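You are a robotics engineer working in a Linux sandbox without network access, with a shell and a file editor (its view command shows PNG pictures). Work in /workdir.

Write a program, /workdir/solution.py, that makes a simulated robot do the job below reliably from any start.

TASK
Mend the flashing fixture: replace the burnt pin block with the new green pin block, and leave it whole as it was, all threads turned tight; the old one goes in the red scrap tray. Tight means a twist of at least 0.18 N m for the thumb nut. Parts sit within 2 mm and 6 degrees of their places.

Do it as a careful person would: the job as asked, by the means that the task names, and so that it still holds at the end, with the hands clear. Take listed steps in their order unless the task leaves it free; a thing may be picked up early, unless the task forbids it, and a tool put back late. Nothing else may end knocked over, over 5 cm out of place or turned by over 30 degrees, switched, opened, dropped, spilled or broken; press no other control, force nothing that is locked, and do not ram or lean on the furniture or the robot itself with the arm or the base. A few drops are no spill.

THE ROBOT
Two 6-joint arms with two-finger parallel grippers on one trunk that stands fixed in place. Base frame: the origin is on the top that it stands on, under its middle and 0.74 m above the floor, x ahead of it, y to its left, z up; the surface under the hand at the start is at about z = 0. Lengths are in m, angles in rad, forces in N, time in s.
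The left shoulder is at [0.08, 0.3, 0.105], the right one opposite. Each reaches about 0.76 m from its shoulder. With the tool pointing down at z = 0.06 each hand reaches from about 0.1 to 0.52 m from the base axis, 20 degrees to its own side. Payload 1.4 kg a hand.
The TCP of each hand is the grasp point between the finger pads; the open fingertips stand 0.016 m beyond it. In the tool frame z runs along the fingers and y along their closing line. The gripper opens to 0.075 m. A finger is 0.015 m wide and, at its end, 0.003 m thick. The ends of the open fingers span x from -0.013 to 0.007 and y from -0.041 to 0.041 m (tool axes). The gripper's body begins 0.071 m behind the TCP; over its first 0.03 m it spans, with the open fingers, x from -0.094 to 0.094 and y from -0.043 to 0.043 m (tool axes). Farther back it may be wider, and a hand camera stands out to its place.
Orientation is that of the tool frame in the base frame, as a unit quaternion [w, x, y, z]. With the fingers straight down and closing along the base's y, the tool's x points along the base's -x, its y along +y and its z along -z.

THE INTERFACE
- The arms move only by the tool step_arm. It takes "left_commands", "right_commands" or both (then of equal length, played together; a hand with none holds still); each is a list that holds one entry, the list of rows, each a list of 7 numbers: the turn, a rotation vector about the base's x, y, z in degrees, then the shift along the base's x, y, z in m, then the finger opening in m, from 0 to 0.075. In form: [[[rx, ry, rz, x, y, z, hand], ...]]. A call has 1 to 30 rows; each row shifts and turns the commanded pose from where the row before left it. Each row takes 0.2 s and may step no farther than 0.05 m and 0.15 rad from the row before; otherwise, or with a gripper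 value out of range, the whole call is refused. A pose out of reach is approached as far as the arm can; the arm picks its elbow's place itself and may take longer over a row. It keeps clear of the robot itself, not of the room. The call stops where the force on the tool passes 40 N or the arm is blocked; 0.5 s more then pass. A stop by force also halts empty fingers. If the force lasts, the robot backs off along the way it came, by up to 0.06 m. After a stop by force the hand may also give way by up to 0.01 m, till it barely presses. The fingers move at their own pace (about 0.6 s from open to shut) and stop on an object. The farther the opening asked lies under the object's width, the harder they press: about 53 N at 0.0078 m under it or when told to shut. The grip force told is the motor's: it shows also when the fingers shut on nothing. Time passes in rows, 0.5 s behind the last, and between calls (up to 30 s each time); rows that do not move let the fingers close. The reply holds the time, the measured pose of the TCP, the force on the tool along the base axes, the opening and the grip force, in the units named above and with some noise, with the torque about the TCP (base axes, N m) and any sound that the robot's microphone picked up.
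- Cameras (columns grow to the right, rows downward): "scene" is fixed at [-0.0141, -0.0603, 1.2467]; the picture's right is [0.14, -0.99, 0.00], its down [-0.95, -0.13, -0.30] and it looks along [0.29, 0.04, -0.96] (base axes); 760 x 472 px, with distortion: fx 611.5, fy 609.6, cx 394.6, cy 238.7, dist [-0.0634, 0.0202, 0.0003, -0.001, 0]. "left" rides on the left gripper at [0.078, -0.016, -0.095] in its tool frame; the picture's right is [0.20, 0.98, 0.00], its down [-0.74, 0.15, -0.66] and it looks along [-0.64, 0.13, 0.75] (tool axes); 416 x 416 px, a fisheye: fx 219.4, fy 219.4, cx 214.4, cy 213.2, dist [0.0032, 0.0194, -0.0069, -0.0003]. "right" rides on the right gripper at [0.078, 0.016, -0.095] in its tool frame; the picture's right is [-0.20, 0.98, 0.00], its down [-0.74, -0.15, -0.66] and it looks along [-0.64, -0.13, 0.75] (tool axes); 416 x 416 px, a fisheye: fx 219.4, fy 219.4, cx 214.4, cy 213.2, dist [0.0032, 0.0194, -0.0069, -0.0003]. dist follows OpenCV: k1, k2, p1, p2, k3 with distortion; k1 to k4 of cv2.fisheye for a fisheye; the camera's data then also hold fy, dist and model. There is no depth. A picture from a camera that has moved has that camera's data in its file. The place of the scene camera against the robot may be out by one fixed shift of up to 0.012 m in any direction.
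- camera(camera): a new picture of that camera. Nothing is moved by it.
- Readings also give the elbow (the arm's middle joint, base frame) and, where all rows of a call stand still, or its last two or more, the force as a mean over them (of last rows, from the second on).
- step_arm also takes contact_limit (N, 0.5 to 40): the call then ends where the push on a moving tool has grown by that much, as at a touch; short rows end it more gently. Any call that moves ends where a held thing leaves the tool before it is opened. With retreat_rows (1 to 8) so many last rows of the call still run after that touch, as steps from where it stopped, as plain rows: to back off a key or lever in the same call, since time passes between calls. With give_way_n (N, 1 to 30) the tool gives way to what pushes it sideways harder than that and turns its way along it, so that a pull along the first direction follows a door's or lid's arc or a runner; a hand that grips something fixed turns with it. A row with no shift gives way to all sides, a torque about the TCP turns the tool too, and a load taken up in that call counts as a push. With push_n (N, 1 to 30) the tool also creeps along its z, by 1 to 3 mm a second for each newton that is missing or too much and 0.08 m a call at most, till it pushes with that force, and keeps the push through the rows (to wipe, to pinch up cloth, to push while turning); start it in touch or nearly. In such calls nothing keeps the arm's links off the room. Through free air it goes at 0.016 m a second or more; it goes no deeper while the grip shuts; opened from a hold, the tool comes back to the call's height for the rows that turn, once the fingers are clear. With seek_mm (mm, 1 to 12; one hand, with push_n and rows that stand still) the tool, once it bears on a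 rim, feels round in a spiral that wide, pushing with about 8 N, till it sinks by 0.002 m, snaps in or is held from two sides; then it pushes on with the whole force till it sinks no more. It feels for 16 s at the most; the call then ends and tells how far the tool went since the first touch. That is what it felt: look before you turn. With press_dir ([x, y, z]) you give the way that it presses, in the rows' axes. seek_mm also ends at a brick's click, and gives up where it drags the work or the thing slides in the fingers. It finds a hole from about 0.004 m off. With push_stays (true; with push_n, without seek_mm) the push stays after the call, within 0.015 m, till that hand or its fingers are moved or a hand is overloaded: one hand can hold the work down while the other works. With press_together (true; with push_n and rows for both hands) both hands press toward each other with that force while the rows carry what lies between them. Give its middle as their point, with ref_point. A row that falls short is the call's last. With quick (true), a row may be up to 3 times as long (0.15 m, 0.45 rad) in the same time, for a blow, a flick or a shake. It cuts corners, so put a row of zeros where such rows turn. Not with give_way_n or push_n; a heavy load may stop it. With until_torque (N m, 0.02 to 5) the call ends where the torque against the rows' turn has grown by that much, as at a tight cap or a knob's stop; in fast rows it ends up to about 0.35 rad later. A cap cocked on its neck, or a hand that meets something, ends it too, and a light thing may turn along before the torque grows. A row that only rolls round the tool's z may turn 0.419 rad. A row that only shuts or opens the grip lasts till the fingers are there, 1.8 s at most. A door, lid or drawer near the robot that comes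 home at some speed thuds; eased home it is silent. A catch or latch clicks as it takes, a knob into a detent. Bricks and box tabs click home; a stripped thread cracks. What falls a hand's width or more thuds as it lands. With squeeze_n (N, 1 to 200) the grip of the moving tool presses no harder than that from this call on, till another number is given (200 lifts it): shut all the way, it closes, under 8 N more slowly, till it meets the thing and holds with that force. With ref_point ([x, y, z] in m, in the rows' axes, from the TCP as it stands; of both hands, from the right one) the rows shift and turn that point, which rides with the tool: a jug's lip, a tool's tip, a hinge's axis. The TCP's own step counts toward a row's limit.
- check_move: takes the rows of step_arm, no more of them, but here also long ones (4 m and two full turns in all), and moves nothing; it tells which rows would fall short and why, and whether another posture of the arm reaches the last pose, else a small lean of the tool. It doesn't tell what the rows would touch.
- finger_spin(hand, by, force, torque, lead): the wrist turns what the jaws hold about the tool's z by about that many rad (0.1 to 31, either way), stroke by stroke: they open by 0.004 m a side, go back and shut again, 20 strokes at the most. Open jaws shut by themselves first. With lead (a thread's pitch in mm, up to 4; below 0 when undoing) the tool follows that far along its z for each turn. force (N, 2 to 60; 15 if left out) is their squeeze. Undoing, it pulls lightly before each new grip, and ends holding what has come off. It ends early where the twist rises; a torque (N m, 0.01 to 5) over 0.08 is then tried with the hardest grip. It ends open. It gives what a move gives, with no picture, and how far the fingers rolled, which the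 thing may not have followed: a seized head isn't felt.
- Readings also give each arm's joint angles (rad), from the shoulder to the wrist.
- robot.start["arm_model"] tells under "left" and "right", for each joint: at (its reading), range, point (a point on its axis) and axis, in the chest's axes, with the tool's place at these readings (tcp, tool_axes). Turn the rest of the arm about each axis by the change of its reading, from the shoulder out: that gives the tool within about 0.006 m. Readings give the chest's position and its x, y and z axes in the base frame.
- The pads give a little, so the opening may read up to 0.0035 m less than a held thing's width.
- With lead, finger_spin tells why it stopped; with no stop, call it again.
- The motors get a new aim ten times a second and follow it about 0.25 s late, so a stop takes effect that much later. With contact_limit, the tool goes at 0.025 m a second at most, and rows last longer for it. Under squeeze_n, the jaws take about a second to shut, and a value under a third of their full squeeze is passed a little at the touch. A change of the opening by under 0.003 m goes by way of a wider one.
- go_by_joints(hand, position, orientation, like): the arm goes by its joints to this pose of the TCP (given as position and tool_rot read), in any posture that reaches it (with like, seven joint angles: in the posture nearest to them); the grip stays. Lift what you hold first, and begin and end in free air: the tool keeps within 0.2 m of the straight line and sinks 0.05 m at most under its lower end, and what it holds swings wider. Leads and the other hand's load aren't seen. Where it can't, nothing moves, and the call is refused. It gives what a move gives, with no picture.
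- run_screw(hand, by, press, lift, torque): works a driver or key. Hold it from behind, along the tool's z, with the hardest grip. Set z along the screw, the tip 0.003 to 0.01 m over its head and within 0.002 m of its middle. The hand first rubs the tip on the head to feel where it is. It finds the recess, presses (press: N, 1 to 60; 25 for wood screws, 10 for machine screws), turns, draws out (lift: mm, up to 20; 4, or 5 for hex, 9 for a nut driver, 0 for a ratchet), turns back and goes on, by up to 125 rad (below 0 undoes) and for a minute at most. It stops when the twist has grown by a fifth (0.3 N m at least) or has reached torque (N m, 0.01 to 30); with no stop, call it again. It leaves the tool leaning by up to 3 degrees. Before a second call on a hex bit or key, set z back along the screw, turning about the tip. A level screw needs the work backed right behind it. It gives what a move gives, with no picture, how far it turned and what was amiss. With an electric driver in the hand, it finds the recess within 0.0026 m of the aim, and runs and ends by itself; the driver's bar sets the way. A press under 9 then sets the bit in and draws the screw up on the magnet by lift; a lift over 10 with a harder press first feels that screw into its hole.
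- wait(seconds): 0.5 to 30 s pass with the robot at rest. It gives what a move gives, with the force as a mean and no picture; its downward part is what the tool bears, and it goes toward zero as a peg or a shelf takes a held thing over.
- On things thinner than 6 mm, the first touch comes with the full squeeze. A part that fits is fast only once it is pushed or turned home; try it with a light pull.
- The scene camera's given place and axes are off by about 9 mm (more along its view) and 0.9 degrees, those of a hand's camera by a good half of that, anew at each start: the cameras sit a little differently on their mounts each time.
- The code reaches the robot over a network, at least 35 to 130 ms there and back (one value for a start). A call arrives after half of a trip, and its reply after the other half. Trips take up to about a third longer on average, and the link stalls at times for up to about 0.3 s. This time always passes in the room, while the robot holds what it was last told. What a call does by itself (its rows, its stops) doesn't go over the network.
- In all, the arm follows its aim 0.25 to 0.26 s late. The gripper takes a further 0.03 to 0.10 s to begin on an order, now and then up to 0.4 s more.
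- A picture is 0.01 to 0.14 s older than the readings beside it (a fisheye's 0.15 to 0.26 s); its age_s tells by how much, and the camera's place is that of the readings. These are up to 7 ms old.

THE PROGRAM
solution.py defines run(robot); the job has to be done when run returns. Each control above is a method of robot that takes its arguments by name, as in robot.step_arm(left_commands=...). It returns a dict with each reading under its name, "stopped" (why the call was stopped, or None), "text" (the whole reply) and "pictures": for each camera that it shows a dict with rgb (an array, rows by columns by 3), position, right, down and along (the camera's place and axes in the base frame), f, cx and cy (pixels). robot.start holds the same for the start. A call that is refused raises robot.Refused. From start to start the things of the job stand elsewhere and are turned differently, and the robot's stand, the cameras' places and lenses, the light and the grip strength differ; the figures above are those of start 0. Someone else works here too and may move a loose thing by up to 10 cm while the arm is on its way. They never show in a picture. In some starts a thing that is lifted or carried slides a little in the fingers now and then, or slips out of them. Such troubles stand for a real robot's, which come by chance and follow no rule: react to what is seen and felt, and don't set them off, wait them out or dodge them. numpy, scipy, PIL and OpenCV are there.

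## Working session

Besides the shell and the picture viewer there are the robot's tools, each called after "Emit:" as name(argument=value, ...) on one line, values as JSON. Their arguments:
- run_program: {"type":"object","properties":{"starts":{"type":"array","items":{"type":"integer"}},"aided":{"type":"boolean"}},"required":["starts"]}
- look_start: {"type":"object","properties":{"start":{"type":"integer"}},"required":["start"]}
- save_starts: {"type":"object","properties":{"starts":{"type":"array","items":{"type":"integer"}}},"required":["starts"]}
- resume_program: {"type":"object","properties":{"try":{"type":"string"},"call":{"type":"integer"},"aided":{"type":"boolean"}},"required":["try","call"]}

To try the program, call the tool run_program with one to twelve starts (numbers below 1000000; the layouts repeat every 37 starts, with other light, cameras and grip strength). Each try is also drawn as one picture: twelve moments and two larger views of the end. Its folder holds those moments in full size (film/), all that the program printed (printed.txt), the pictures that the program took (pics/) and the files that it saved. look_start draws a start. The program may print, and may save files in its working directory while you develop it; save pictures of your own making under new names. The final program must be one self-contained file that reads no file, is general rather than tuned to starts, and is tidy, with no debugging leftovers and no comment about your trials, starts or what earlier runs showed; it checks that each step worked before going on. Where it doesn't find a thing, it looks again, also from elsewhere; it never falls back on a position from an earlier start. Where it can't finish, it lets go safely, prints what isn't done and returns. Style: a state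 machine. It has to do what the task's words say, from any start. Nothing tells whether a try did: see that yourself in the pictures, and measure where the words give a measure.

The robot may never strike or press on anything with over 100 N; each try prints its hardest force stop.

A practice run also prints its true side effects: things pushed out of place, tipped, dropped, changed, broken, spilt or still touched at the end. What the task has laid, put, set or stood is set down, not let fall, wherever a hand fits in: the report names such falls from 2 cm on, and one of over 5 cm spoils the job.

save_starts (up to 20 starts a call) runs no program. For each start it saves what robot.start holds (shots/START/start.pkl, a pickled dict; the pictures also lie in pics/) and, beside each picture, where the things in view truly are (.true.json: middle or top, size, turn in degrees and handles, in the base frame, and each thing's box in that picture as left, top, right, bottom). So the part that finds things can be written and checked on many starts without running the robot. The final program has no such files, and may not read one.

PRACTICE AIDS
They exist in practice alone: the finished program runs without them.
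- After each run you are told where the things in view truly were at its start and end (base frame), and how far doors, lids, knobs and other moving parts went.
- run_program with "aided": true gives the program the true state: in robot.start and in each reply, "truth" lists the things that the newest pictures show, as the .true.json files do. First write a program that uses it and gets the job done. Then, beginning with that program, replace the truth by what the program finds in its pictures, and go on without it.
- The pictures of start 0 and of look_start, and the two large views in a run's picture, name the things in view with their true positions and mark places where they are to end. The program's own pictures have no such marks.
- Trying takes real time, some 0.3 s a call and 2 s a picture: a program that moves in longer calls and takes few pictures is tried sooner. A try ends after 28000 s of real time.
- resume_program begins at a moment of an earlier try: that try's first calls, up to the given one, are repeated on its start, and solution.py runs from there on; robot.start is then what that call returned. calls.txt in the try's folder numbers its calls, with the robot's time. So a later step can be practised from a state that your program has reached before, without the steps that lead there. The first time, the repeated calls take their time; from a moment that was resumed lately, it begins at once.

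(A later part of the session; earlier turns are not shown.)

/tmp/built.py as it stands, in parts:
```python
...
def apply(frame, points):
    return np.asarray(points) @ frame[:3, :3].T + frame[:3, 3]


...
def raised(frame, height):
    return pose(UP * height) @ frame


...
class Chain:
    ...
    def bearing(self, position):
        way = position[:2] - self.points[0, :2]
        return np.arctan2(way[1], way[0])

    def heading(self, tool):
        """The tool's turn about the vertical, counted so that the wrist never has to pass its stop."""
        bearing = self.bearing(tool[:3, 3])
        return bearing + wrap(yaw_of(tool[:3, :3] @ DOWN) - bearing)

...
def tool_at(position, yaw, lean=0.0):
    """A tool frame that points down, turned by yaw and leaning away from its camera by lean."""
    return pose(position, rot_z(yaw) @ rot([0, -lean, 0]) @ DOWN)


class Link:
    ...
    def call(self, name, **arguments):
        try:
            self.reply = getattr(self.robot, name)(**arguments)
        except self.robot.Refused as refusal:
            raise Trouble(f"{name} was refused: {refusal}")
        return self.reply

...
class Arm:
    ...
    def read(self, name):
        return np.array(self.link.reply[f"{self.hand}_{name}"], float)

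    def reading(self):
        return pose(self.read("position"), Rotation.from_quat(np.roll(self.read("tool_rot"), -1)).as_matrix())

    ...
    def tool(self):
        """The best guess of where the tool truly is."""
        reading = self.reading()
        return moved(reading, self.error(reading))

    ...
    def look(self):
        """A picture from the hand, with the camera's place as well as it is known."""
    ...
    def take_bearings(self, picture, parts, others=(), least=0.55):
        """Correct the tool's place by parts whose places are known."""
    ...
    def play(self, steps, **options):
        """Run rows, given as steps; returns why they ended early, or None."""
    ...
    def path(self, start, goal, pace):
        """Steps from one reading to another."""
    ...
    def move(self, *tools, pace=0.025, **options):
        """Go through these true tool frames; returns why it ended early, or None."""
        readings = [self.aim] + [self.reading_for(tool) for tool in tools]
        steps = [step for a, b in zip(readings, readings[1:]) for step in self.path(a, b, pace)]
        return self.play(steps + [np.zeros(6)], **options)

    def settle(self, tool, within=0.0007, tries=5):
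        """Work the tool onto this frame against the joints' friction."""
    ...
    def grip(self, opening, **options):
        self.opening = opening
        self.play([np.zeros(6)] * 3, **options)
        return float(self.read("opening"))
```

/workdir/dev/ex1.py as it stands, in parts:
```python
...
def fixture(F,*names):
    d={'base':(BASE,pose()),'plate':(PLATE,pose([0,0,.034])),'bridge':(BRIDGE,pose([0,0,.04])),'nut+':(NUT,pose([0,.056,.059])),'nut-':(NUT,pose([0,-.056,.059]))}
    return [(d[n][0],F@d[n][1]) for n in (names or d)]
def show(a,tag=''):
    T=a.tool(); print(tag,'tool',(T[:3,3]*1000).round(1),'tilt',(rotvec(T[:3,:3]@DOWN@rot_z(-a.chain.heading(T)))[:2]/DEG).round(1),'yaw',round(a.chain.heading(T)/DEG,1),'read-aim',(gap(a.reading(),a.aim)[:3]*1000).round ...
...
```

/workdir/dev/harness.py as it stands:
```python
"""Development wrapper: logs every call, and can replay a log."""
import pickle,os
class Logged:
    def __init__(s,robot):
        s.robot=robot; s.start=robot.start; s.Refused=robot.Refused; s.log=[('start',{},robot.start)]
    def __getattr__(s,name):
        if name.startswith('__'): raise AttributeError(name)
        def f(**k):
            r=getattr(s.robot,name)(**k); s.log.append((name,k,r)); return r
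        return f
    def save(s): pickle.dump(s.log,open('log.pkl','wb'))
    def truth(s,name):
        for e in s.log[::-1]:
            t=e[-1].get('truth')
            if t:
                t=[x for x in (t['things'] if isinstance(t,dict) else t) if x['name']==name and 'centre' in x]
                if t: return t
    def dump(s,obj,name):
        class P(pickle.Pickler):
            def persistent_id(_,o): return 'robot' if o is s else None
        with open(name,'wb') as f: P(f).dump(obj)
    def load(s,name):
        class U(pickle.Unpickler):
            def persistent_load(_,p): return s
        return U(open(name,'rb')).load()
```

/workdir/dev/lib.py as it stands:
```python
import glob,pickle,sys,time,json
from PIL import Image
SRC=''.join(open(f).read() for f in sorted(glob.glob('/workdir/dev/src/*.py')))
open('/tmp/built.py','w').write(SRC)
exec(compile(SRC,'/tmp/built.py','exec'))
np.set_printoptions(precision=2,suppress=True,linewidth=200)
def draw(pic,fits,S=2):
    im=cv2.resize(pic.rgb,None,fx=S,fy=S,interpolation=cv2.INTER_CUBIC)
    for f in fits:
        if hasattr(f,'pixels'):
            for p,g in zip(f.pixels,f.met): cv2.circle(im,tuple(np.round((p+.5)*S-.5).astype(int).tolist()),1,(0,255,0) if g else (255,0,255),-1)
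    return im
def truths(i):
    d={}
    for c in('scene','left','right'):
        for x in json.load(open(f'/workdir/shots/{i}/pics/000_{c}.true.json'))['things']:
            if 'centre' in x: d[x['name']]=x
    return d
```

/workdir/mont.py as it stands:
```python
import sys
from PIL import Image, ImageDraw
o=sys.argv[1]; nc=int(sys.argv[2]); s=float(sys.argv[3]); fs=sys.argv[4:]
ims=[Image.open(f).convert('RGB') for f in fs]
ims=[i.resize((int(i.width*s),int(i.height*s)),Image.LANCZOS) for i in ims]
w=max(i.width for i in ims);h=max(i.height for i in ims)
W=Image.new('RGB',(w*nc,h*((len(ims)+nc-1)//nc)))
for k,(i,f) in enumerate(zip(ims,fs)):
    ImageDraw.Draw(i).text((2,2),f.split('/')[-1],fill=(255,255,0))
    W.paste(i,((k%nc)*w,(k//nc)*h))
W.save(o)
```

View /workdir/start0/pics/000_scene.png

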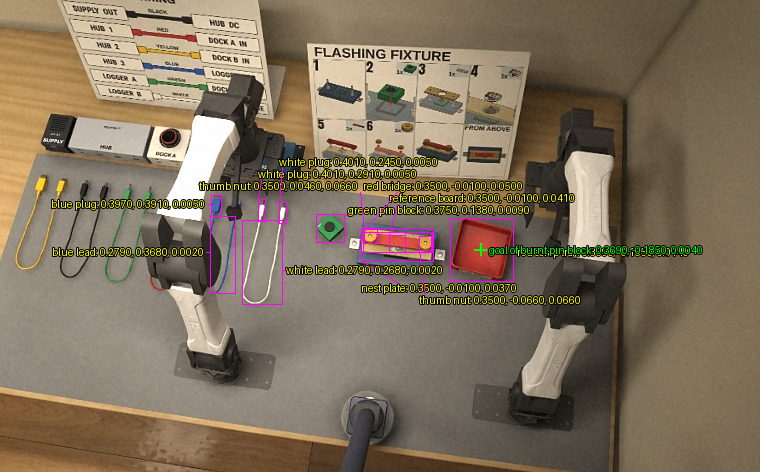

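```bash
cd /workdir; ls runs/006_start1 runs/006_start1/pics; tail -n 12 runs/006_start1/calls.txt; tail -n 22 runs/006_start1/printed.txt; python -c "
import json
for x in json.load(open('shots/0/pics/000_scene.true.json'))['things']: print(x)"
```

```text
runs/006_start1:
calls.txt
film
film.png
log.pkl
pics
printed.txt
solution.py
state.pkl

runs/006_start1/pics:
000_left.json
000_left.png
000_right.json
000_right.png
000_scene.json
000_scene.png
002_left.json
002_left.png
004_left.json
004_left.png
007_left.json
007_left.png
011_right.json
011_right.png
013_right.json
013_right.png
016_right.json
016_right.png
020_right.json
020_right.png
037_right.json
037_right.png
045_right.json
045_right.png
053_right.json
053_right.png
056_right.json
056_right.png
059_right.json
059_right.png
062_right.json
062_right.png
40 51.1 s step_arm
41 51.9 s step_arm
42 52.6 s step_arm
43 53.6 s step_arm
44 54.4 s step_arm
45 54.4 s camera
46 142.8 s finger_spin
47 142.8 s camera
48 210.6 s finger_spin
49 210.7 s camera
50 288.4 s finger_spin
51 288.4 s camera
 tool [291.2 -18.3  78.3] tilt [0.7 1.2] yaw 166.5 read-aim [-2.   0.1 -0.4] F [-0.7 -0.2 -0.2] M [-0.01  0.03  0.  ] g 0.0751 0.0 None
  bear 0.72 513 [ 1.1   0.34 -0.62 -0.5   0.13  0.18]
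 tool [292.3 -17.9  77.7] tilt [0.2 1.4] yaw 166.7 read-aim [-2.   0.1 -0.4] F [-0.7 -0.2 -0.2] M [-0.01  0.03  0.  ] g 0.0751 0.0 None
[{'name': 'thumb nut', 'centre': [0.3, 0.096, 0.066], 'size': [0.026, 0.026, 0.014], 'yaw': -90.0, 'tilt': 0, 'foot_top_z': [0.059, 0.073]}, {'name': 'thumb nut', 'centre': [0.3, -0.016, 0.068], 'size': [0.026, 0.026, 0.014], 'yaw': -180.0, 'tilt': 0, 'foot_top_z': [0.061, 0.075]}]
: [0.1219, -0.213, 0.3539]
chest position: [0.0001, -0.0001, 0.1048]
chest axes: [[1.0, 0.0, 0.0], [0.0, 1.0, 0.0], [0.0, 0.0, 1.0]]
fingers rolled: -9.076
strokes: 4
 tool [290.9 -17.7  78.1] tilt [0.1 2.1] yaw 168.8 read-aim [-3.4  0.4  0.1] F [0.1 0.5 0. ] M [ 0.   -0.02  0.03] g 0.0747 0.1 None
  bear 0.71 516 [-0.26  0.08  0.18 -0.09  0.    0.02]
 tool [290.6 -17.6  78.3] tilt [-0.   2.1] yaw 168.8 read-aim [-3.4  0.4  0.1] F [0.1 0.5 0. ] M [ 0.   -0.02  0.03] g 0.0747 0.1 None
[{'name': 'thumb nut', 'centre': [0.3, 0.096, 0.066], 'size': [0.026, 0.026, 0.014], 'yaw': -90.0, 'tilt': 0, 'foot_top_z': [0.059, 0.073]}, {'name': 'thumb nut', 'centre': [0.3, -0.016, 0.069], 'size': [0.026, 0.026, 0.014], 'yaw': -28.0, 'tilt': 0, 'foot_top_z': [0.062, 0.076]}]
: [0.123, -0.2139, 0.354]
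chest position: [0.0001, -0.0001, 0.1048]
chest axes: [[1.0, 0.0, 0.0], [0.0, 1.0, 0.0], [0.0, 0.0, 1.0]]
fingers rolled: -9.076
strokes: 4
 tool [291.3 -18.   78.2] tilt [0.1 2.2] yaw 169.6 read-aim [-2.7 -0.   0.1] F [-0.3 -0.3 -0.9] M [0.03 0.02 0.  ] g 0.0745 0.1 None
  bear 0.68 517 [ 0.12  0.24  0.36 -0.04 -0.03  0.03]
 tool [291.5 -17.8  78.6] tilt [0.  2.2] yaw 169.6 read-aim [-2.7 -0.   0.1] F [-0.3 -0.3 -0.9] M [0.03 0.02 0.  ] g 0.0745 0.1 None
[{'name': 'thumb nut', 'centre': [0.3, 0.096, 0.066], 'size': [0.026, 0.026, 0.014], 'yaw': -90.0, 'tilt': 0, 'foot_top_z': [0.059, 0.073]}, {'name': 'thumb nut', 'centre': [0.3, -0.016, 0.071], 'size': [0.026, 0.026, 0.014], 'yaw': 123.0, 'tilt': 0, 'foot_top_z': [0.064, 0.078]}]
{'name': 'green pin block', 'centre': [0.375, 0.138, 0.009], 'size': [0.042, 0.042, 0.019], 'yaw': 143.0, 'tilt': 0, 'foot_top_z': [0.0, 0.019], 'box': [316, 214, 344, 242]}
{'name': 'nest plate', 'centre': [0.35, -0.01, 0.037], 'size': [0.144, 0.05, 0.006], 'yaw': -90.0, 'tilt': 0, 'foot_top_z': [0.034, 0.04], 'box': [361, 228, 433, 261]}
{'name': 'reference board', 'centre': [0.35, -0.01, 0.041], 'size': [0.035, 0.035, 0.008], 'yaw': -90.0, 'tilt': 0, 'foot_top_z': [0.037, 0.045], 'box': [389, 235, 405, 252]}
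{'name': 'red bridge', 'centre': [0.35, -0.01, 0.05], 'size': [0.14, 0.022, 0.019], 'yaw': -90.0, 'tilt': 0, 'foot_top_z': [0.04, 0.059], 'box': [363, 232, 432, 252]}
{'name': 'thumb nut', 'centre': [0.35, 0.046, 0.066], 'size': [0.026, 0.026, 0.014], 'yaw': -90.0, 'tilt': 0, 'foot_top_z': [0.059, 0.073], 'box': [364, 229, 377, 243]}
{'name': 'thumb nut', 'centre': [0.35, -0.066, 0.066], 'size': [0.026, 0.026, 0.014], 'yaw': -90.0, 'tilt': 0, 'foot_top_z': [0.059, 0.073], 'box': [419, 236, 431, 250]}
{'name': 'red scrap tray', 'top': [0.369, -0.185, 0.004], 'size': [0.104, 0.104], 'yaw': -98.0}
{'name': 'white plug', 'centre': [0.401, 0.291, 0.005], 'size': [0.011, 0.01, 0.041], 'yaw': -90.0, 'tilt': 90, 'foot_top_z': [0.0, 0.01], 'box': [258, 199, 265, 221]}
{'name': 'blue plug', 'centre': [0.398, 0.345, 0.005], 'size': [0.013, 0.009, 0.032], 'yaw': -90.0, 'tilt': 90, 'foot_top_z': [0.0, 0.009]}
{'name': 'white plug', 'centre': [0.401, 0.245, 0.005], 'size': [0.011, 0.01, 0.041], 'yaw': -90.0, 'tilt': 90, 'foot_top_z': [0.0, 0.01], 'box': [279, 202, 286, 223]}
{'name': 'blue plug', 'centre': [0.397, 0.391, 0.005], 'size': [0.017, 0.01, 0.039], 'yaw': -90.0, 'tilt': 90, 'foot_top_z': [0.0, 0.01], 'box': [211, 195, 221, 216]}
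{'name': 'red scrap tray', 'centre': [0.369, -0.185, 0.014], 'size': [0.11, 0.11, 0.028], 'yaw': -98.0, 'tilt': 0, 'foot_top_z': [0.0, 0.028], 'box': [450, 218, 513, 281]}
{'name': 'white lead', 'centre': [0.279, 0.268, 0.002], 'corners': [[0.202, 0.288, 0.002], [0.203, 0.248, 0.002], [0.374, 0.245, 0.005], [0.374, 0.291, 0.005]], 'top_z': 0.005, 'box': [242, 220, 282, 304]}
{'name': 'blue lead', 'centre': [0.279, 0.368, 0.002], 'corners': [[0.205, 0.386, 0.002], [0.205, 0.35, 0.002], [0.375, 0.345, 0.005], [0.371, 0.391, 0.005]], 'top_z': 0.005, 'box': [210, 216, 235, 293]}
{'name': 'red plug', 'centre': [0.398, 0.445, 0.005], 'size': [0.013, 0.009, 0.032], 'yaw': -90.0, 'tilt': 90, 'foot_top_z': [0.0, 0.009]}
{'name': 'red plug', 'centre': [0.397, 0.491, 0.005], 'size': [0.017, 0.01, 0.039], 'yaw': -90.0, 'tilt': 90, 'foot_top_z': [0.0, 0.01]}
```

```bash
cd /workdir; cat > dev/ex2.py <<'EOF'
from ex1 import *
def go(robot):
    link,arms,F=robot.load('/workdir/runs/006_start1/state.pkl'); link.reply=robot.start
    a=arms['right']; n=apply(F,[0,-.056,0]); a.aim=a.reading(); a.opening=.075
    def bear(parts=None): f=a.take_bearings(a.look(),parts or fixture(F,'base','plate','bridge','nut+')); print('  bear',round(f.quality,2),f.count,f.step*([1e3]*3+[57.3]*3))
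    bear()
    T=tool_at(n+UP*.081,45*DEG); a.opening=.05; a.move(T); a.settle(T); bear(); a.settle(T); show(a)
    for k in range(4):
        t0=link.reply['time_s']
        r=link.call('finger_spin',hand='right',by=-25,force=20,lead=-1.0); print(r['time_s']-t0,r['text'].split('1.0]]')[1]); show(a); bear(); show(a); print([(x['centre'],x['yaw']) for x in robot.truth('thumb nut')])
        if a.read('opening')<.04: break
    print(r['text'])
    robot.dump((link,arms,F),'state.pkl'); print('calls',len(robot.log)-1)
EOF
cat > solution.py <<'EOF'
import sys; sys.path.insert(0,'/workdir/dev')
import ex2 as ex
def run(robot):
    r=ex.Logged(robot)
    try: ex.go(r)
    finally: r.save()
EOF
python - <<'EOF'
import pickle
L=pickle.load(open('/workdir/runs/006_start1/log.pkl','rb'))
print(L[46][2]['text']); print(L[47][2].keys()); print(L[46][2].keys())
EOF
```

```text
time_s: 142.8
left_position: [0.4092, 0.2989, 0.1307]
left_tool_rot: [0.016, -0.006, 1.0, -0.005]
left_wrist_force: [-0.7, -0.1, -1.0]
left_mean force: [-1.14, -0.05, -0.4]
left_ft_torque: [0.01, 0.0, 0.01]
left_opening: 0.0751
left_gripper_force: 0.1
left_joint angles: [-0.003, 0.45, 0.0, 1.244, 1.415, 1.56, 0.01]
left_elbow: [0.195, 0.2999, 0.3431]
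right_position: [0.299, -0.0172, 0.0755]
right_tool_rot: [-0.008, 0.993, -0.115, -0.033]
right_wrist_force: [-0.7, -0.2, -0.2]
right_mean force: [-0.29, -0.5, -0.05]
right_ft_torque: [-0.01, 0.03, 0.0]
right_opening: 0.0751
right_gripper_force: 0.0
right_joint angles: [0.949, 0.335, 0.0, 1.618, 1.206, 1.504, -1.962]
right_elbow: [0.1219, -0.213, 0.3539]
chest position: [0.0001, -0.0001, 0.1048]
chest axes: [[1.0, 0.0, 0.0], [0.0, 1.0, 0.0], [0.0, 0.0, 1.0]]
fingers rolled: -11.17
strokes: 5
dict_keys(['stopped', 'text', 'taken', 'truth', 'pictures'])
dict_keys(['stopped', 'text', 'time_s', 'left_position', 'left_tool_rot', 'left_wrist_force', 'left_mean force', 'left_ft_torque', 'left_opening', 'left_gripper_force', 'left_joint angles', 'left_elbow', 'right_position', 'right_tool_rot', 'right_wrist_force', 'right_mean force', 'right_ft_torque', 'right_opening', 'right_gripper_force', 'right_joint angles', 'right_elbow', 'chest position', 'chest axes', 'fingers rolled', 'strokes', 'truth', 'pictures'])
```

Emit:
resume_program(try="006_start1", call=51, aided=true)

```text
start 1: the program ran to its end; ended at 363 s after 9 calls; force stops 0; side effects: fx nut1 is still touched; picture: runs/007_start1/film.png
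truly, at the start (base frame, m): green pin block middle [0.343, 0.194, 0.009], turned -99.0 degrees; nest plate middle [0.3, 0.04, 0.037], turned -90.0 degrees; reference board middle [0.3, 0.04, 0.041], turned -90.0 degrees; red bridge middle [0.3, 0.04, 0.05], turned -90.0 degrees; thumb nut middle [0.3, 0.096, 0.066], turned -90.0 degrees; thumb nut middle [0.3, -0.016, 0.066], turned -90.0 degrees; red scrap tray top [0.32, -0.156, 0.004], turned -59.0 degrees; white plug middle [0.351, 0.295, 0.005], turned -90.0 degrees; white plug middle [0.351, 0.341, 0.005], turned -90.0 degrees; blue plug middle [0.348, 0.395, 0.005], turned -90.0 degrees; blue plug middle [0.347, 0.441, 0.005], turned -90.0 degrees; red scrap tray middle [0.32, -0.156, 0.014], turned -59.0 degrees; docked watch head middle [0.469, 0.47, 0.051], turned -20.0 degrees; white lead middle [0.229, 0.318, 0.002]; red plug middle [0.348, 0.495, 0.005], turned -90.0 degrees; blue lead middle [0.229, 0.418, 0.002]
truly, at the end (base frame, m): green pin block middle [0.343, 0.194, 0.009], turned -99.0 degrees; nest plate middle [0.3, 0.04, 0.037], turned -90.0 degrees; reference board middle [0.3, 0.04, 0.041], turned -90.0 degrees; red bridge middle [0.3, 0.04, 0.05], turned -90.0 degrees; thumb nut middle [0.3, 0.096, 0.066], turned -90.0 degrees; thumb nut middle [0.301, -0.014, 0.077], turned -152.0 degrees; red scrap tray top [0.32, -0.156, 0.004], turned -59.0 degrees; white plug middle [0.351, 0.295, 0.005], turned -90.0 degrees; white plug middle [0.351, 0.341, 0.005], turned -90.0 degrees; red scrap tray middle [0.32, -0.156, 0.014], turned -59.0 degrees; blue plug middle [0.348, 0.395, 0.005], turned -90.0 degrees; docked watch head middle [0.469, 0.47, 0.051], turned -20.0 degrees; blue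 plug middle [0.347, 0.441, 0.005], turned -90.0 degrees; white lead middle [0.229, 0.318, 0.002]; red plug middle [0.348, 0.495, 0.005], turned -90.0 degrees; fixture leaflet middle [0.541, -0.092, 0.133], turned -98.0 degrees
  bear 0.72 465 [ 0.75  0.53 -0.52 -0.52  0.03  0.12]
  bear 0.58 450 [-0.99  0.31  0.21  0.48 -0.27  0.13]
 tool [292.2 -18.3  80.7] tilt [-0.  -0.2] yaw 44.7 read-aim [-0.5 -0.4 -0.3] F [-1.8 -2.7 -0.4] M [ 0.   -0.03 -0.02] g 0.0497 0.0 None
67.19999999999999 
fingers rolled: -14.312
strokes: 6
stopped: it has come off its thread and is still held
 tool [291.4 -15.2  85.4] tilt [-1.   1.4] yaw 132.9 read-aim [-1.8  3.2  2.3] F [-1.6  0.1 -1. ] M [0.03 0.01 0.04] g 0.0248 15.9 it has come off its thread and is still held
  bear 0.76 426 [ 1.75 -0.8  -0.26 -0.27  0.32 -0.27]
 tool [293.1 -16.   85.1] tilt [-1.2  1.7] yaw 132.7 read-aim [-1.8  3.2  2.3] F [-1.6  0.1 -1. ] M [0.03 0.01 0.04] g 0.0248 15.9 it has come off its thread and is still held
[([0.3, 0.096, 0.066], -90.0), ([0.301, -0.014, 0.077], -152.0)]
time_s: 363.4
left_position: [0.411, 0.2991, 0.1308]
left_tool_rot: [0.017, -0.006, 1.0, -0.005]
left_wrist_force: [-0.9, -0.6, -0.3]
left_ft_torque: [0.0, 0.02, 0.02]
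left_opening: 0.0751
left_gripper_force: 0.1
left_joint angles: [-0.003, 0.456, 0.0, 1.234, 1.417, 1.56, 0.009]
left_elbow: [0.196, 0.3, 0.342]
right_position: [0.3, -0.0152, 0.0831]
right_tool_rot: [0.017, 0.917, -0.398, -0.03]
right_wrist_force: [-1.6, 0.1, -1.0]
right_ft_torque: [0.03, 0.01, 0.04]
right_opening: 0.0248
right_gripper_force: 15.9
right_joint angles: [0.962, 0.468, 0.0, 1.405, 1.314, 1.518, -1.361]
right_elbow: [0.1399, -0.186, 0.341]
chest position: [0.0001, -0.0001, 0.1048]
chest axes: [[1.0, 0.0, 0.0], [0.0, 1.0, 0.0], [0.0, 0.0, 1.0]]
fingers rolled: -14.312
strokes: 6
stopped: it has come off its thread and is still held
calls 9
```

```bash
cd /workdir; ls runs/007_start1/pics runs/007_start1/film; cat runs/007_start1/calls.txt | tail -n 12; python mont.py v/a.png 2 2 $(ls runs/007_start1/pics/*_right.png | tail -n 2)
```

```text
runs/007_start1/film:
00_0s.png
01_8s.png
02_15s.png
03_28s.png
04_34s.png
05_41s.png
06_46s.png
07_52s.png
08_143s.png
09_288s.png
10_363s.png
11_363s.png

runs/007_start1/pics:
063_right.json
063_right.png
064_right.json
064_right.png
069_right.json
069_right.png
073_right.json
073_right.png
49 210.7 s camera
50 288.4 s finger_spin
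51 288.4 s camera
52 288.5 s camera
53 293.0 s step_arm
54 293.8 s step_arm
55 294.5 s step_arm
56 295.3 s step_arm
57 295.3 s camera
58 296.2 s step_arm
59 363.4 s finger_spin
60 363.4 s camera
```

View /workdir/v/a.png

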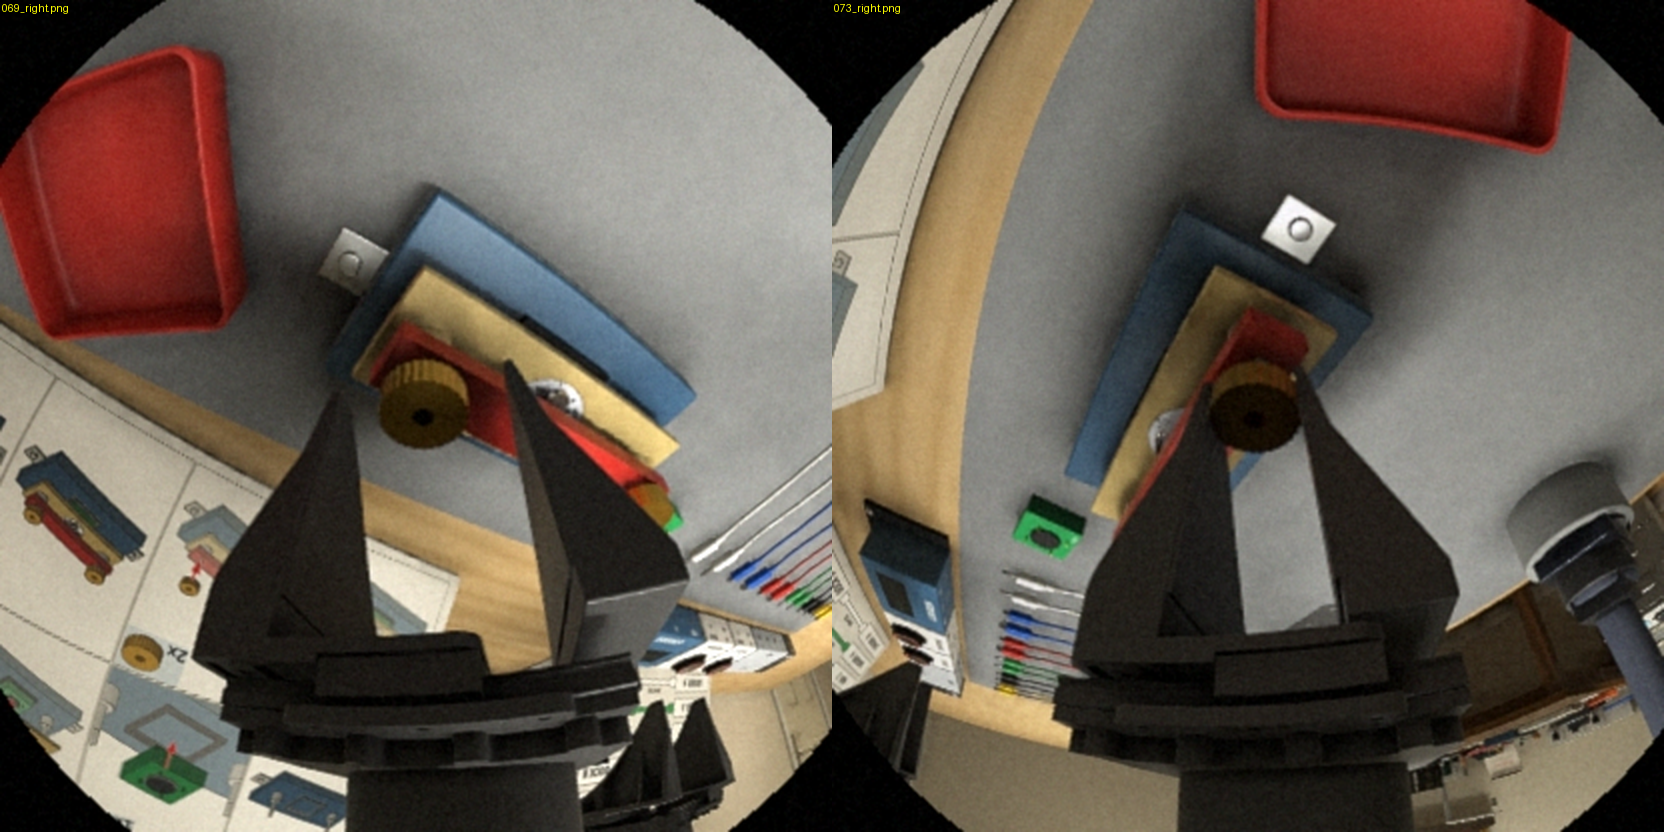

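```bash
cd /workdir; cat > dev/ex2.py <<'EOF'
from ex1 import *
def go(robot):
    link,arms,F=robot.load('/workdir/runs/007_start1/state.pkl')
    a=arms['right']; n=apply(F,[0,-.056,0]); a.aim=a.reading(); a.opening=.015
    def bear(parts=None): f=a.take_bearings(a.look(),parts or fixture(F,'base','plate','bridge','nut+')); print('  bear',round(f.quality,2),f.count,f.step*([1e3]*3+[57.3]*3))
    def nuts(): print([(x['centre'],x['yaw'],x['tilt']) for x in robot.truth('thumb nut')])
    T=a.tool(); a.move(raised(T,.025),pace=.005,squeeze_n=20); show(a); bear(); nuts()
    T=tool_at(n+UP*.11,45*DEG); a.move(T); a.settle(T); bear(); nuts()
    T=tool_at(n+UP*.092,45*DEG); a.move(T); a.settle(T); bear(); show(a); a.settle(T); show(a);bear(); nuts()
    robot.dump((link,arms,F),'state.pkl'); print('calls',len(robot.log)-1)
    print(a.move(tool_at(n+UP*.074,45*DEG),pace=.003,contact_limit=4)); show(a); bear(); nuts()
    for k in range(5):
        t0=link.reply['time_s']
        r=link.call('finger_spin',hand='right',by=25,force=20,lead=1.0,torque=.3); print(r['time_s']-t0,r['text'].split('1.0]]')[1]); show(a); bear(); show(a); nuts()
        if r['stopped']: break
EOF
```

```text
(no output)
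```

Emit:
resume_program(try="007_start1", call=60, aided=true)

```text
start 1: the program ran to its end; ended at 404 s after 24 calls; force stops 0; side effects: fx nut1 on the floor; picture: runs/008_start1/film.png
truly, at the start (base frame, m): green pin block middle [0.343, 0.194, 0.009], turned -99.0 degrees; nest plate middle [0.3, 0.04, 0.037], turned -90.0 degrees; reference board middle [0.3, 0.04, 0.041], turned -90.0 degrees; red bridge middle [0.3, 0.04, 0.05], turned -90.0 degrees; thumb nut middle [0.3, 0.096, 0.066], turned -90.0 degrees; thumb nut middle [0.3, -0.016, 0.066], turned -90.0 degrees; red scrap tray top [0.32, -0.156, 0.004], turned -59.0 degrees; white plug middle [0.351, 0.295, 0.005], turned -90.0 degrees; white plug middle [0.351, 0.341, 0.005], turned -90.0 degrees; blue plug middle [0.348, 0.395, 0.005], turned -90.0 degrees; blue plug middle [0.347, 0.441, 0.005], turned -90.0 degrees; red scrap tray middle [0.32, -0.156, 0.014], turned -59.0 degrees; docked watch head middle [0.469, 0.47, 0.051], turned -20.0 degrees; white lead middle [0.229, 0.318, 0.002]; red plug middle [0.348, 0.495, 0.005], turned -90.0 degrees; blue lead middle [0.229, 0.418, 0.002]
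truly, at the end (base frame, m): green pin block middle [0.343, 0.194, 0.009], turned -99.0 degrees; nest plate middle [0.3, 0.04, 0.037], turned -90.0 degrees; reference board middle [0.3, 0.04, 0.041], turned -90.0 degrees; red bridge middle [0.3, 0.04, 0.05], turned -90.0 degrees; thumb nut middle [0.3, 0.096, 0.066], turned -90.0 degrees; red scrap tray top [0.32, -0.156, 0.004], turned -59.0 degrees; white plug middle [0.351, 0.295, 0.005], turned -90.0 degrees; white plug middle [0.351, 0.341, 0.005], turned -90.0 degrees; red scrap tray middle [0.32, -0.156, 0.014], turned -59.0 degrees; blue plug middle [0.348, 0.395, 0.005], turned -90.0 degrees; docked watch head middle [0.469, 0.47, 0.051], turned -20.0 degrees; blue plug middle [0.347, 0.441, 0.005], turned -90.0 degrees; white lead middle [0.229, 0.318, 0.002]; red plug middle [0.348, 0.495, 0.005], turned -90.0 degrees; fixture leaflet middle [0.541, -0.092, 0.133], turned -98.0 degrees; blue lead middle [0.229, 0.418, 0.002]
 tool [294.5 -16.1 109.1] tilt [-1.2  1.7] yaw 132.4 read-aim [ 1.3 -0.  -1. ] F [-0.5  0.1 -0.9] M [-0.01  0.02  0.03] g 0.0247 21.6 None
  bear 0.74 477 [-0.48  0.65  0.2   0.13  0.05  0.19]
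[([0.3, 0.096, 0.066], -90.0, 0), ([0.302, -0.014, 0.101], -152.0, 3)]
  bear 0.71 580 [-1.15 -0.72 -0.39  0.13 -0.01  0.1 ]
[([0.3, 0.096, 0.066], -90.0, 0), ([0.299, -0.017, 0.102], 120.0, 1)]
  bear 0.6 559 [ 0.81  1.2   0.57  0.25 -0.15  0.04]
 tool [293.8 -16.5  92. ] tilt [ 0.2 -0.3] yaw 44.8 read-aim [ 0.4  0.2 -0.5] F [0.5 1.3 0. ] M [0.04 0.   0.  ] g 0.0247 20.9 None
 tool [291.9 -18.2  91.7] tilt [-0.1  0.1] yaw 45.1 read-aim [-0.7 -0.3 -0.3] F [ 0.2 -0.2 -2.2] M [ 0.02  0.   -0.03] g 0.0247 21.3 None
  bear 0.6 544 [ 0.25 -0.36 -1.11 -0.09 -0.06 -0.09]
[([0.3, 0.096, 0.066], -90.0, 0), ([0.299, -0.017, 0.083], 120.0, 1)]
calls 20
stopped in row 5 (right hand): the force on the tool changed by as much as was asked; the commanded pose now lies on the row's line, as far along as the tool got
 tool [291.3 -19.8  85. ] tilt [-0.5  0.2] yaw 44.9 read-aim [0. 0. 0.] F [-2.  -1.6 -1. ] M [ 0.01 -0.01  0.  ] g 0.0247 21.5 stopped in row 5 (right hand): the force on the tool changed by as much as was asked; the commanded pose now lies on the row's line, as far along as the tool got
  bear 0.57 485 [-0.32 -0.09  0.21  0.11  0.12  0.05]
[([0.3, 0.096, 0.066], -90.0, 0), ([0.298, -0.019, 0.078], 120.0, 1)]
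22.5 
heard: thud
fingers rolled: 1.745
strokes: 2
stopped: the grip shut on nothing
 tool [295.  -11.3  88. ] tilt [ 0.3 -1.1] yaw 127.9 read-aim [4.  9.  0.2] F [-1.4 -0.9 -0.5] M [-0.02 -0.02 -0.02] g 0.0004 0.2 the grip shut on nothing
  bear 0.84 446 [ 0.72 -1.19  0.76 -0.37  0.11 -0.22]
 tool [295.7 -12.5  88.7] tilt [-0. -1.] yaw 127.7 read-aim [4.  9.  0.2] F [-1.4 -0.9 -0.5] M [-0.02 -0.02 -0.02] g 0.0004 0.2 the grip shut on nothing
[([0.3, 0.096, 0.066], -90.0, 0)]
```

```bash
cd /workdir; ls runs/008_start1/pics/*.png; python - <<'EOF'
from PIL import Image
import glob
fs=sorted(glob.glob('/workdir/runs/008_start1/pics/*_right.png'))
ims=[Image.open(f).crop((140,110,300,270)).resize((560,560),Image.BICUBIC) for f in fs]
W=Image.new('RGB',(560*3,560*2))
for i,im in enumerate(ims[:6]): W.paste(im,(560*(i%3),560*(i//3)))
W.save('/workdir/v/a.png')
EOF
```

```text
runs/008_start1/pics/075_right.png
runs/008_start1/pics/077_right.png
runs/008_start1/pics/083_right.png
runs/008_start1/pics/089_right.png
runs/008_start1/pics/095_right.png
runs/008_start1/pics/097_right.png
runs/008_start1/pics/100_right.png
```

View /workdir/v/a.png

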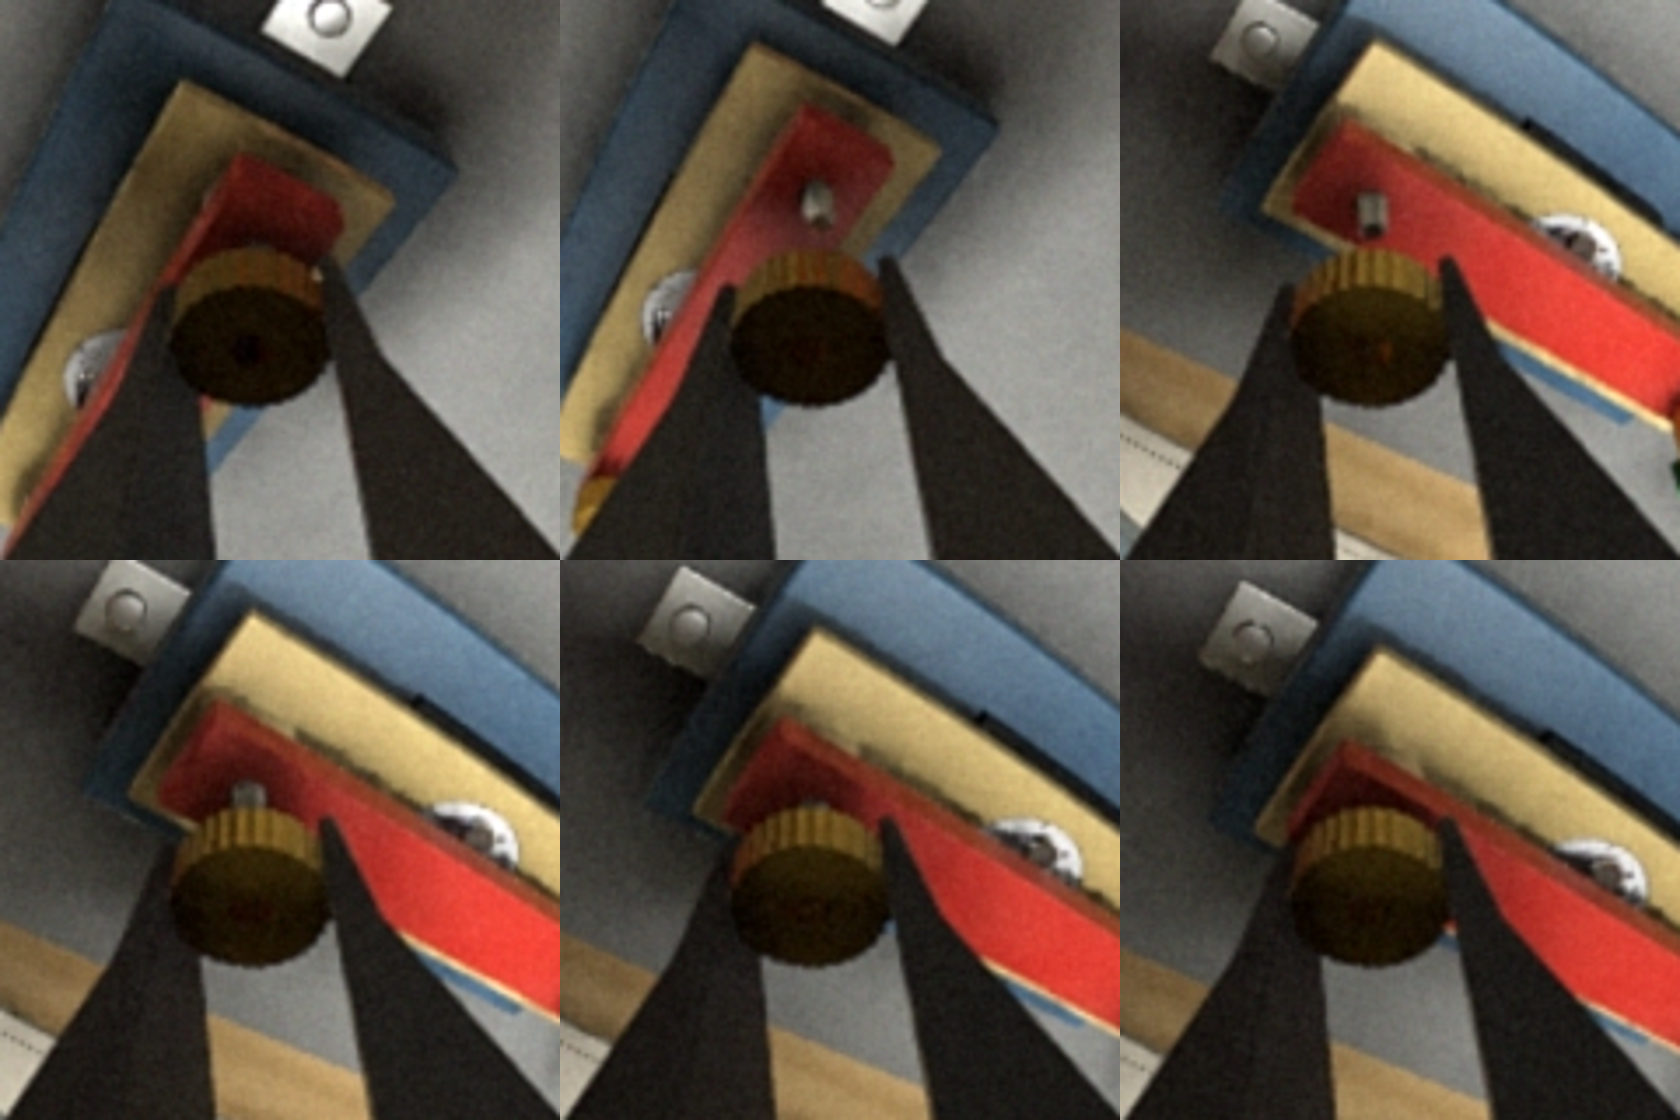

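```bash
cd /workdir; cat > dev/ex2.py <<'EOF'
from ex1 import *
def go(robot):
    link,arms,F=robot.load('/workdir/runs/008_start1/state.pkl')
    a=arms['right']; n=apply(F,[0,-.056,0])
    def bear(parts=None): f=a.take_bearings(a.look(),parts or fixture(F,'base','plate','bridge','nut+')); print('  bear',round(f.quality,2),f.count,f.step*([1e3]*3+[57.3]*3))
    def nuts(): print([(x['centre'],x['yaw'],x['tilt']) for x in robot.truth('thumb nut')])
    print(a.move(tool_at(n+UP*.074,45*DEG),pace=.003,contact_limit=4)); show(a); bear(); nuts()
    t0=link.reply['time_s']
    a.play([np.zeros(6)]*10,push_n=8,seek_mm=5); print(link.reply['time_s']-t0,link.reply['text'].split('1.0]]')[1]); show(a); bear(); show(a); nuts()
    if a.tool()[2,3]>.083: return
    for k in range(5):
        t0=link.reply['time_s']
        r=link.call('finger_spin',hand='right',by=25,force=20,lead=1.0,torque=.3); print(r['time_s']-t0,r['text'].split('1.0]]')[1]); show(a); bear(); show(a); nuts()
        if r['stopped']: break
EOF
```

```text
(no output)
```

Emit:
resume_program(try="008_start1", call=80, aided=true)

```text
start 1: the program ran to its end; ended at 476 s after 8 calls; force stops 0; side effects: none; picture: runs/009_start1/film.png
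truly, at the start (base frame, m): green pin block middle [0.343, 0.194, 0.009], turned -99.0 degrees; nest plate middle [0.3, 0.04, 0.037], turned -90.0 degrees; reference board middle [0.3, 0.04, 0.041], turned -90.0 degrees; red bridge middle [0.3, 0.04, 0.05], turned -90.0 degrees; thumb nut middle [0.3, 0.096, 0.066], turned -90.0 degrees; thumb nut middle [0.3, -0.016, 0.066], turned -90.0 degrees; red scrap tray top [0.32, -0.156, 0.004], turned -59.0 degrees; white plug middle [0.351, 0.295, 0.005], turned -90.0 degrees; white plug middle [0.351, 0.341, 0.005], turned -90.0 degrees; blue plug middle [0.348, 0.395, 0.005], turned -90.0 degrees; blue plug middle [0.347, 0.441, 0.005], turned -90.0 degrees; red scrap tray middle [0.32, -0.156, 0.014], turned -59.0 degrees; docked watch head middle [0.469, 0.47, 0.051], turned -20.0 degrees; white lead middle [0.229, 0.318, 0.002]; red plug middle [0.348, 0.495, 0.005], turned -90.0 degrees; blue lead middle [0.229, 0.418, 0.002]
truly, at the end (base frame, m): green pin block middle [0.343, 0.194, 0.009], turned -99.0 degrees; nest plate middle [0.3, 0.04, 0.037], turned -90.0 degrees; reference board middle [0.3, 0.04, 0.041], turned -90.0 degrees; red bridge middle [0.3, 0.04, 0.05], turned -90.0 degrees; thumb nut middle [0.3, 0.096, 0.066], turned -90.0 degrees; thumb nut middle [0.3, -0.016, 0.069], turned -178.0 degrees; red scrap tray top [0.32, -0.156, 0.004], turned -59.0 degrees; white plug middle [0.351, 0.295, 0.005], turned -90.0 degrees; white plug middle [0.351, 0.341, 0.005], turned -90.0 degrees; blue plug middle [0.348, 0.395, 0.005], turned -90.0 degrees; red scrap tray middle [0.32, -0.156, 0.014], turned -59.0 degrees; docked watch head middle [0.469, 0.47, 0.051], turned -20.0 degrees; blue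 plug middle [0.347, 0.441, 0.005], turned -90.0 degrees; white lead middle [0.229, 0.318, 0.002]; fixture leaflet middle [0.541, -0.092, 0.133], turned -98.0 degrees; red plug middle [0.348, 0.495, 0.005], turned -90.0 degrees
stopped in row 5 (right hand): the force on the tool changed by as much as was asked; the commanded pose now lies on the row's line, as far along as the tool got
 tool [291.4 -19.7  84.9] tilt [-0.4  0.3] yaw 44.9 read-aim [0. 0. 0.] F [-1.9 -1.2 -0.7] M [-0.01  0.03  0.01] g 0.0247 21.6 stopped in row 5 (right hand): the force on the tool changed by as much as was asked; the commanded pose now lies on the row's line, as far along as the tool got
  bear 0.53 485 [-0.2  -0.21  0.16  0.1   0.09  0.08]
[([0.3, 0.096, 0.066], -90.0, 0), ([0.298, -0.019, 0.078], 120.0, 1)]
9.599999999999966 
stopped in row 10 (right hand): it sank and bears again, or is held from two sides; the commanded pose is now the measured one
 tool [292.7 -16.4  78. ] tilt [-3.3  1.7] yaw 45.8 read-aim [0. 0. 0.] F [0.4 0.2 2.5] M [-0.01  0.03  0.01] g 0.0247 20.9 stopped in row 10 (right hand): it sank and bears again, or is held from two sides; the commanded pose is now the measured one
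  bear 0.61 496 [ 0.38 -0.65  0.05  0.1   0.09 -0.03]
 tool [293.1 -17.1  78. ] tilt [-3.2  1.8] yaw 45.8 read-aim [0. 0. 0.] F [0.4 0.2 2.5] M [-0.01  0.03  0.01] g 0.0247 20.9 stopped in row 10 (right hand): it sank and bears again, or is held from two sides; the commanded pose is now the measured one
[([0.3, 0.096, 0.066], -90.0, 0), ([0.3, -0.016, 0.072], 121.0, 0)]
63.69999999999999 
fingers rolled: 17.453
strokes: 7
 tool [296.4 -15.3  88.7] tilt [-4.6  2.9] yaw -38.5 read-aim [ 2.9  2.3 11.6] F [ 2.1  1.2 -0.4] M [-0.03  0.02  0.01] g 0.0385 0.0 None
  bear 0.79 492 [ 0.2   0.38  0.08 -0.17 -0.73  0.16]
 tool [296.6 -15.   88.8] tilt [-4.8  2.1] yaw -38.4 read-aim [ 2.9  2.3 11.6] F [ 2.1  1.2 -0.4] M [-0.03  0.02  0.01] g 0.0385 0.0 None
[([0.3, 0.096, 0.066], -90.0, 0), ([0.3, -0.016, 0.069], -141.0, 0)]
21.400000000000034 
fingers rolled: 0.0
strokes: 0
stopped: the grip shut on nothing
 tool [299.6 -10.1  94.2] tilt [-3.1  0.9] yaw 141.3 read-aim [ 6.8  6.9 13. ] F [-0.6 -1.9  0. ] M [ 0.02 -0.06  0.04] g 0.0 39.1 the grip shut on nothing
  bear 0.74 482 [ 0.54  0.76  0.06 -0.13  0.26 -0.21]
 tool [300.1  -9.4  94.3] tilt [-3.3  1.2] yaw 141.1 read-aim [ 6.8  6.9 13. ] F [-0.6 -1.9  0. ] M [ 0.02 -0.06  0.04] g 0.0 39.1 the grip shut on nothing
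[([0.3, 0.096, 0.066], -90.0, 0), ([0.3, -0.016, 0.069], -178.0, 0)]
```

```bash
cd /workdir; cat > dev/ex2.py <<'EOF'
from ex1 import *
def go(robot):
    link,arms,F=robot.load('/workdir/runs/008_start1/state.pkl')
    a=arms['right']; n=apply(F,[0,-.056,0])
    def bear(parts=None): f=a.take_bearings(a.look(),parts or fixture(F,'base','plate','bridge','nut+'),least=.45)
    def nuts(): print([(x['centre'],x['yaw'],x['tilt']) for x in robot.truth('thumb nut')][1:])
    a.move(tool_at(n+UP*.074,45*DEG),pace=.003,contact_limit=4); bear()
    a.play([np.zeros(6)]*10,push_n=8,seek_mm=5); bear(); show(a); nuts()
    if a.tool()[2,3]>.083: return
    b=a.chain.bearing(n); z=.078
    def arc(y0,y1,z): return [tool_at(n+UP*z,y) for y in np.linspace(y0,y1,int(abs(y1-y0)/.5)+2)[1:]]
    print(a.move(*arc(45*DEG,b-100*DEG,z),until_torque=.12)); bear(); show(a); nuts()
    for k in range(16):
        a.grip(.04); a.move(*arc(a.chain.heading(a.tool()),b+100*DEG,z)); bear(); a.settle(tool_at(n+UP*z,b+100*DEG),within=.001); a.grip(0,squeeze_n=20)
        if k==8: robot.dump((link,arms,F),'state.pkl'); print('calls',len(robot.log)-1)
        s=a.move(*arc(b+100*DEG,b-100*DEG,z-.0005),until_torque=.12); bear(); show(a); nuts(); z-=.00055
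        if s: break
    a.grip(0,squeeze_n=200); y=a.chain.heading(a.tool())
    for k in range(10):
        y-=4*DEG; a.move(tool_at(n+UP*z,y)); bear(); show(a); nuts()
        if abs(a.read('ft_torque')[2])>.5: break
    a.grip(.04); bear(); nuts()
EOF
```

```text
(no output)
```

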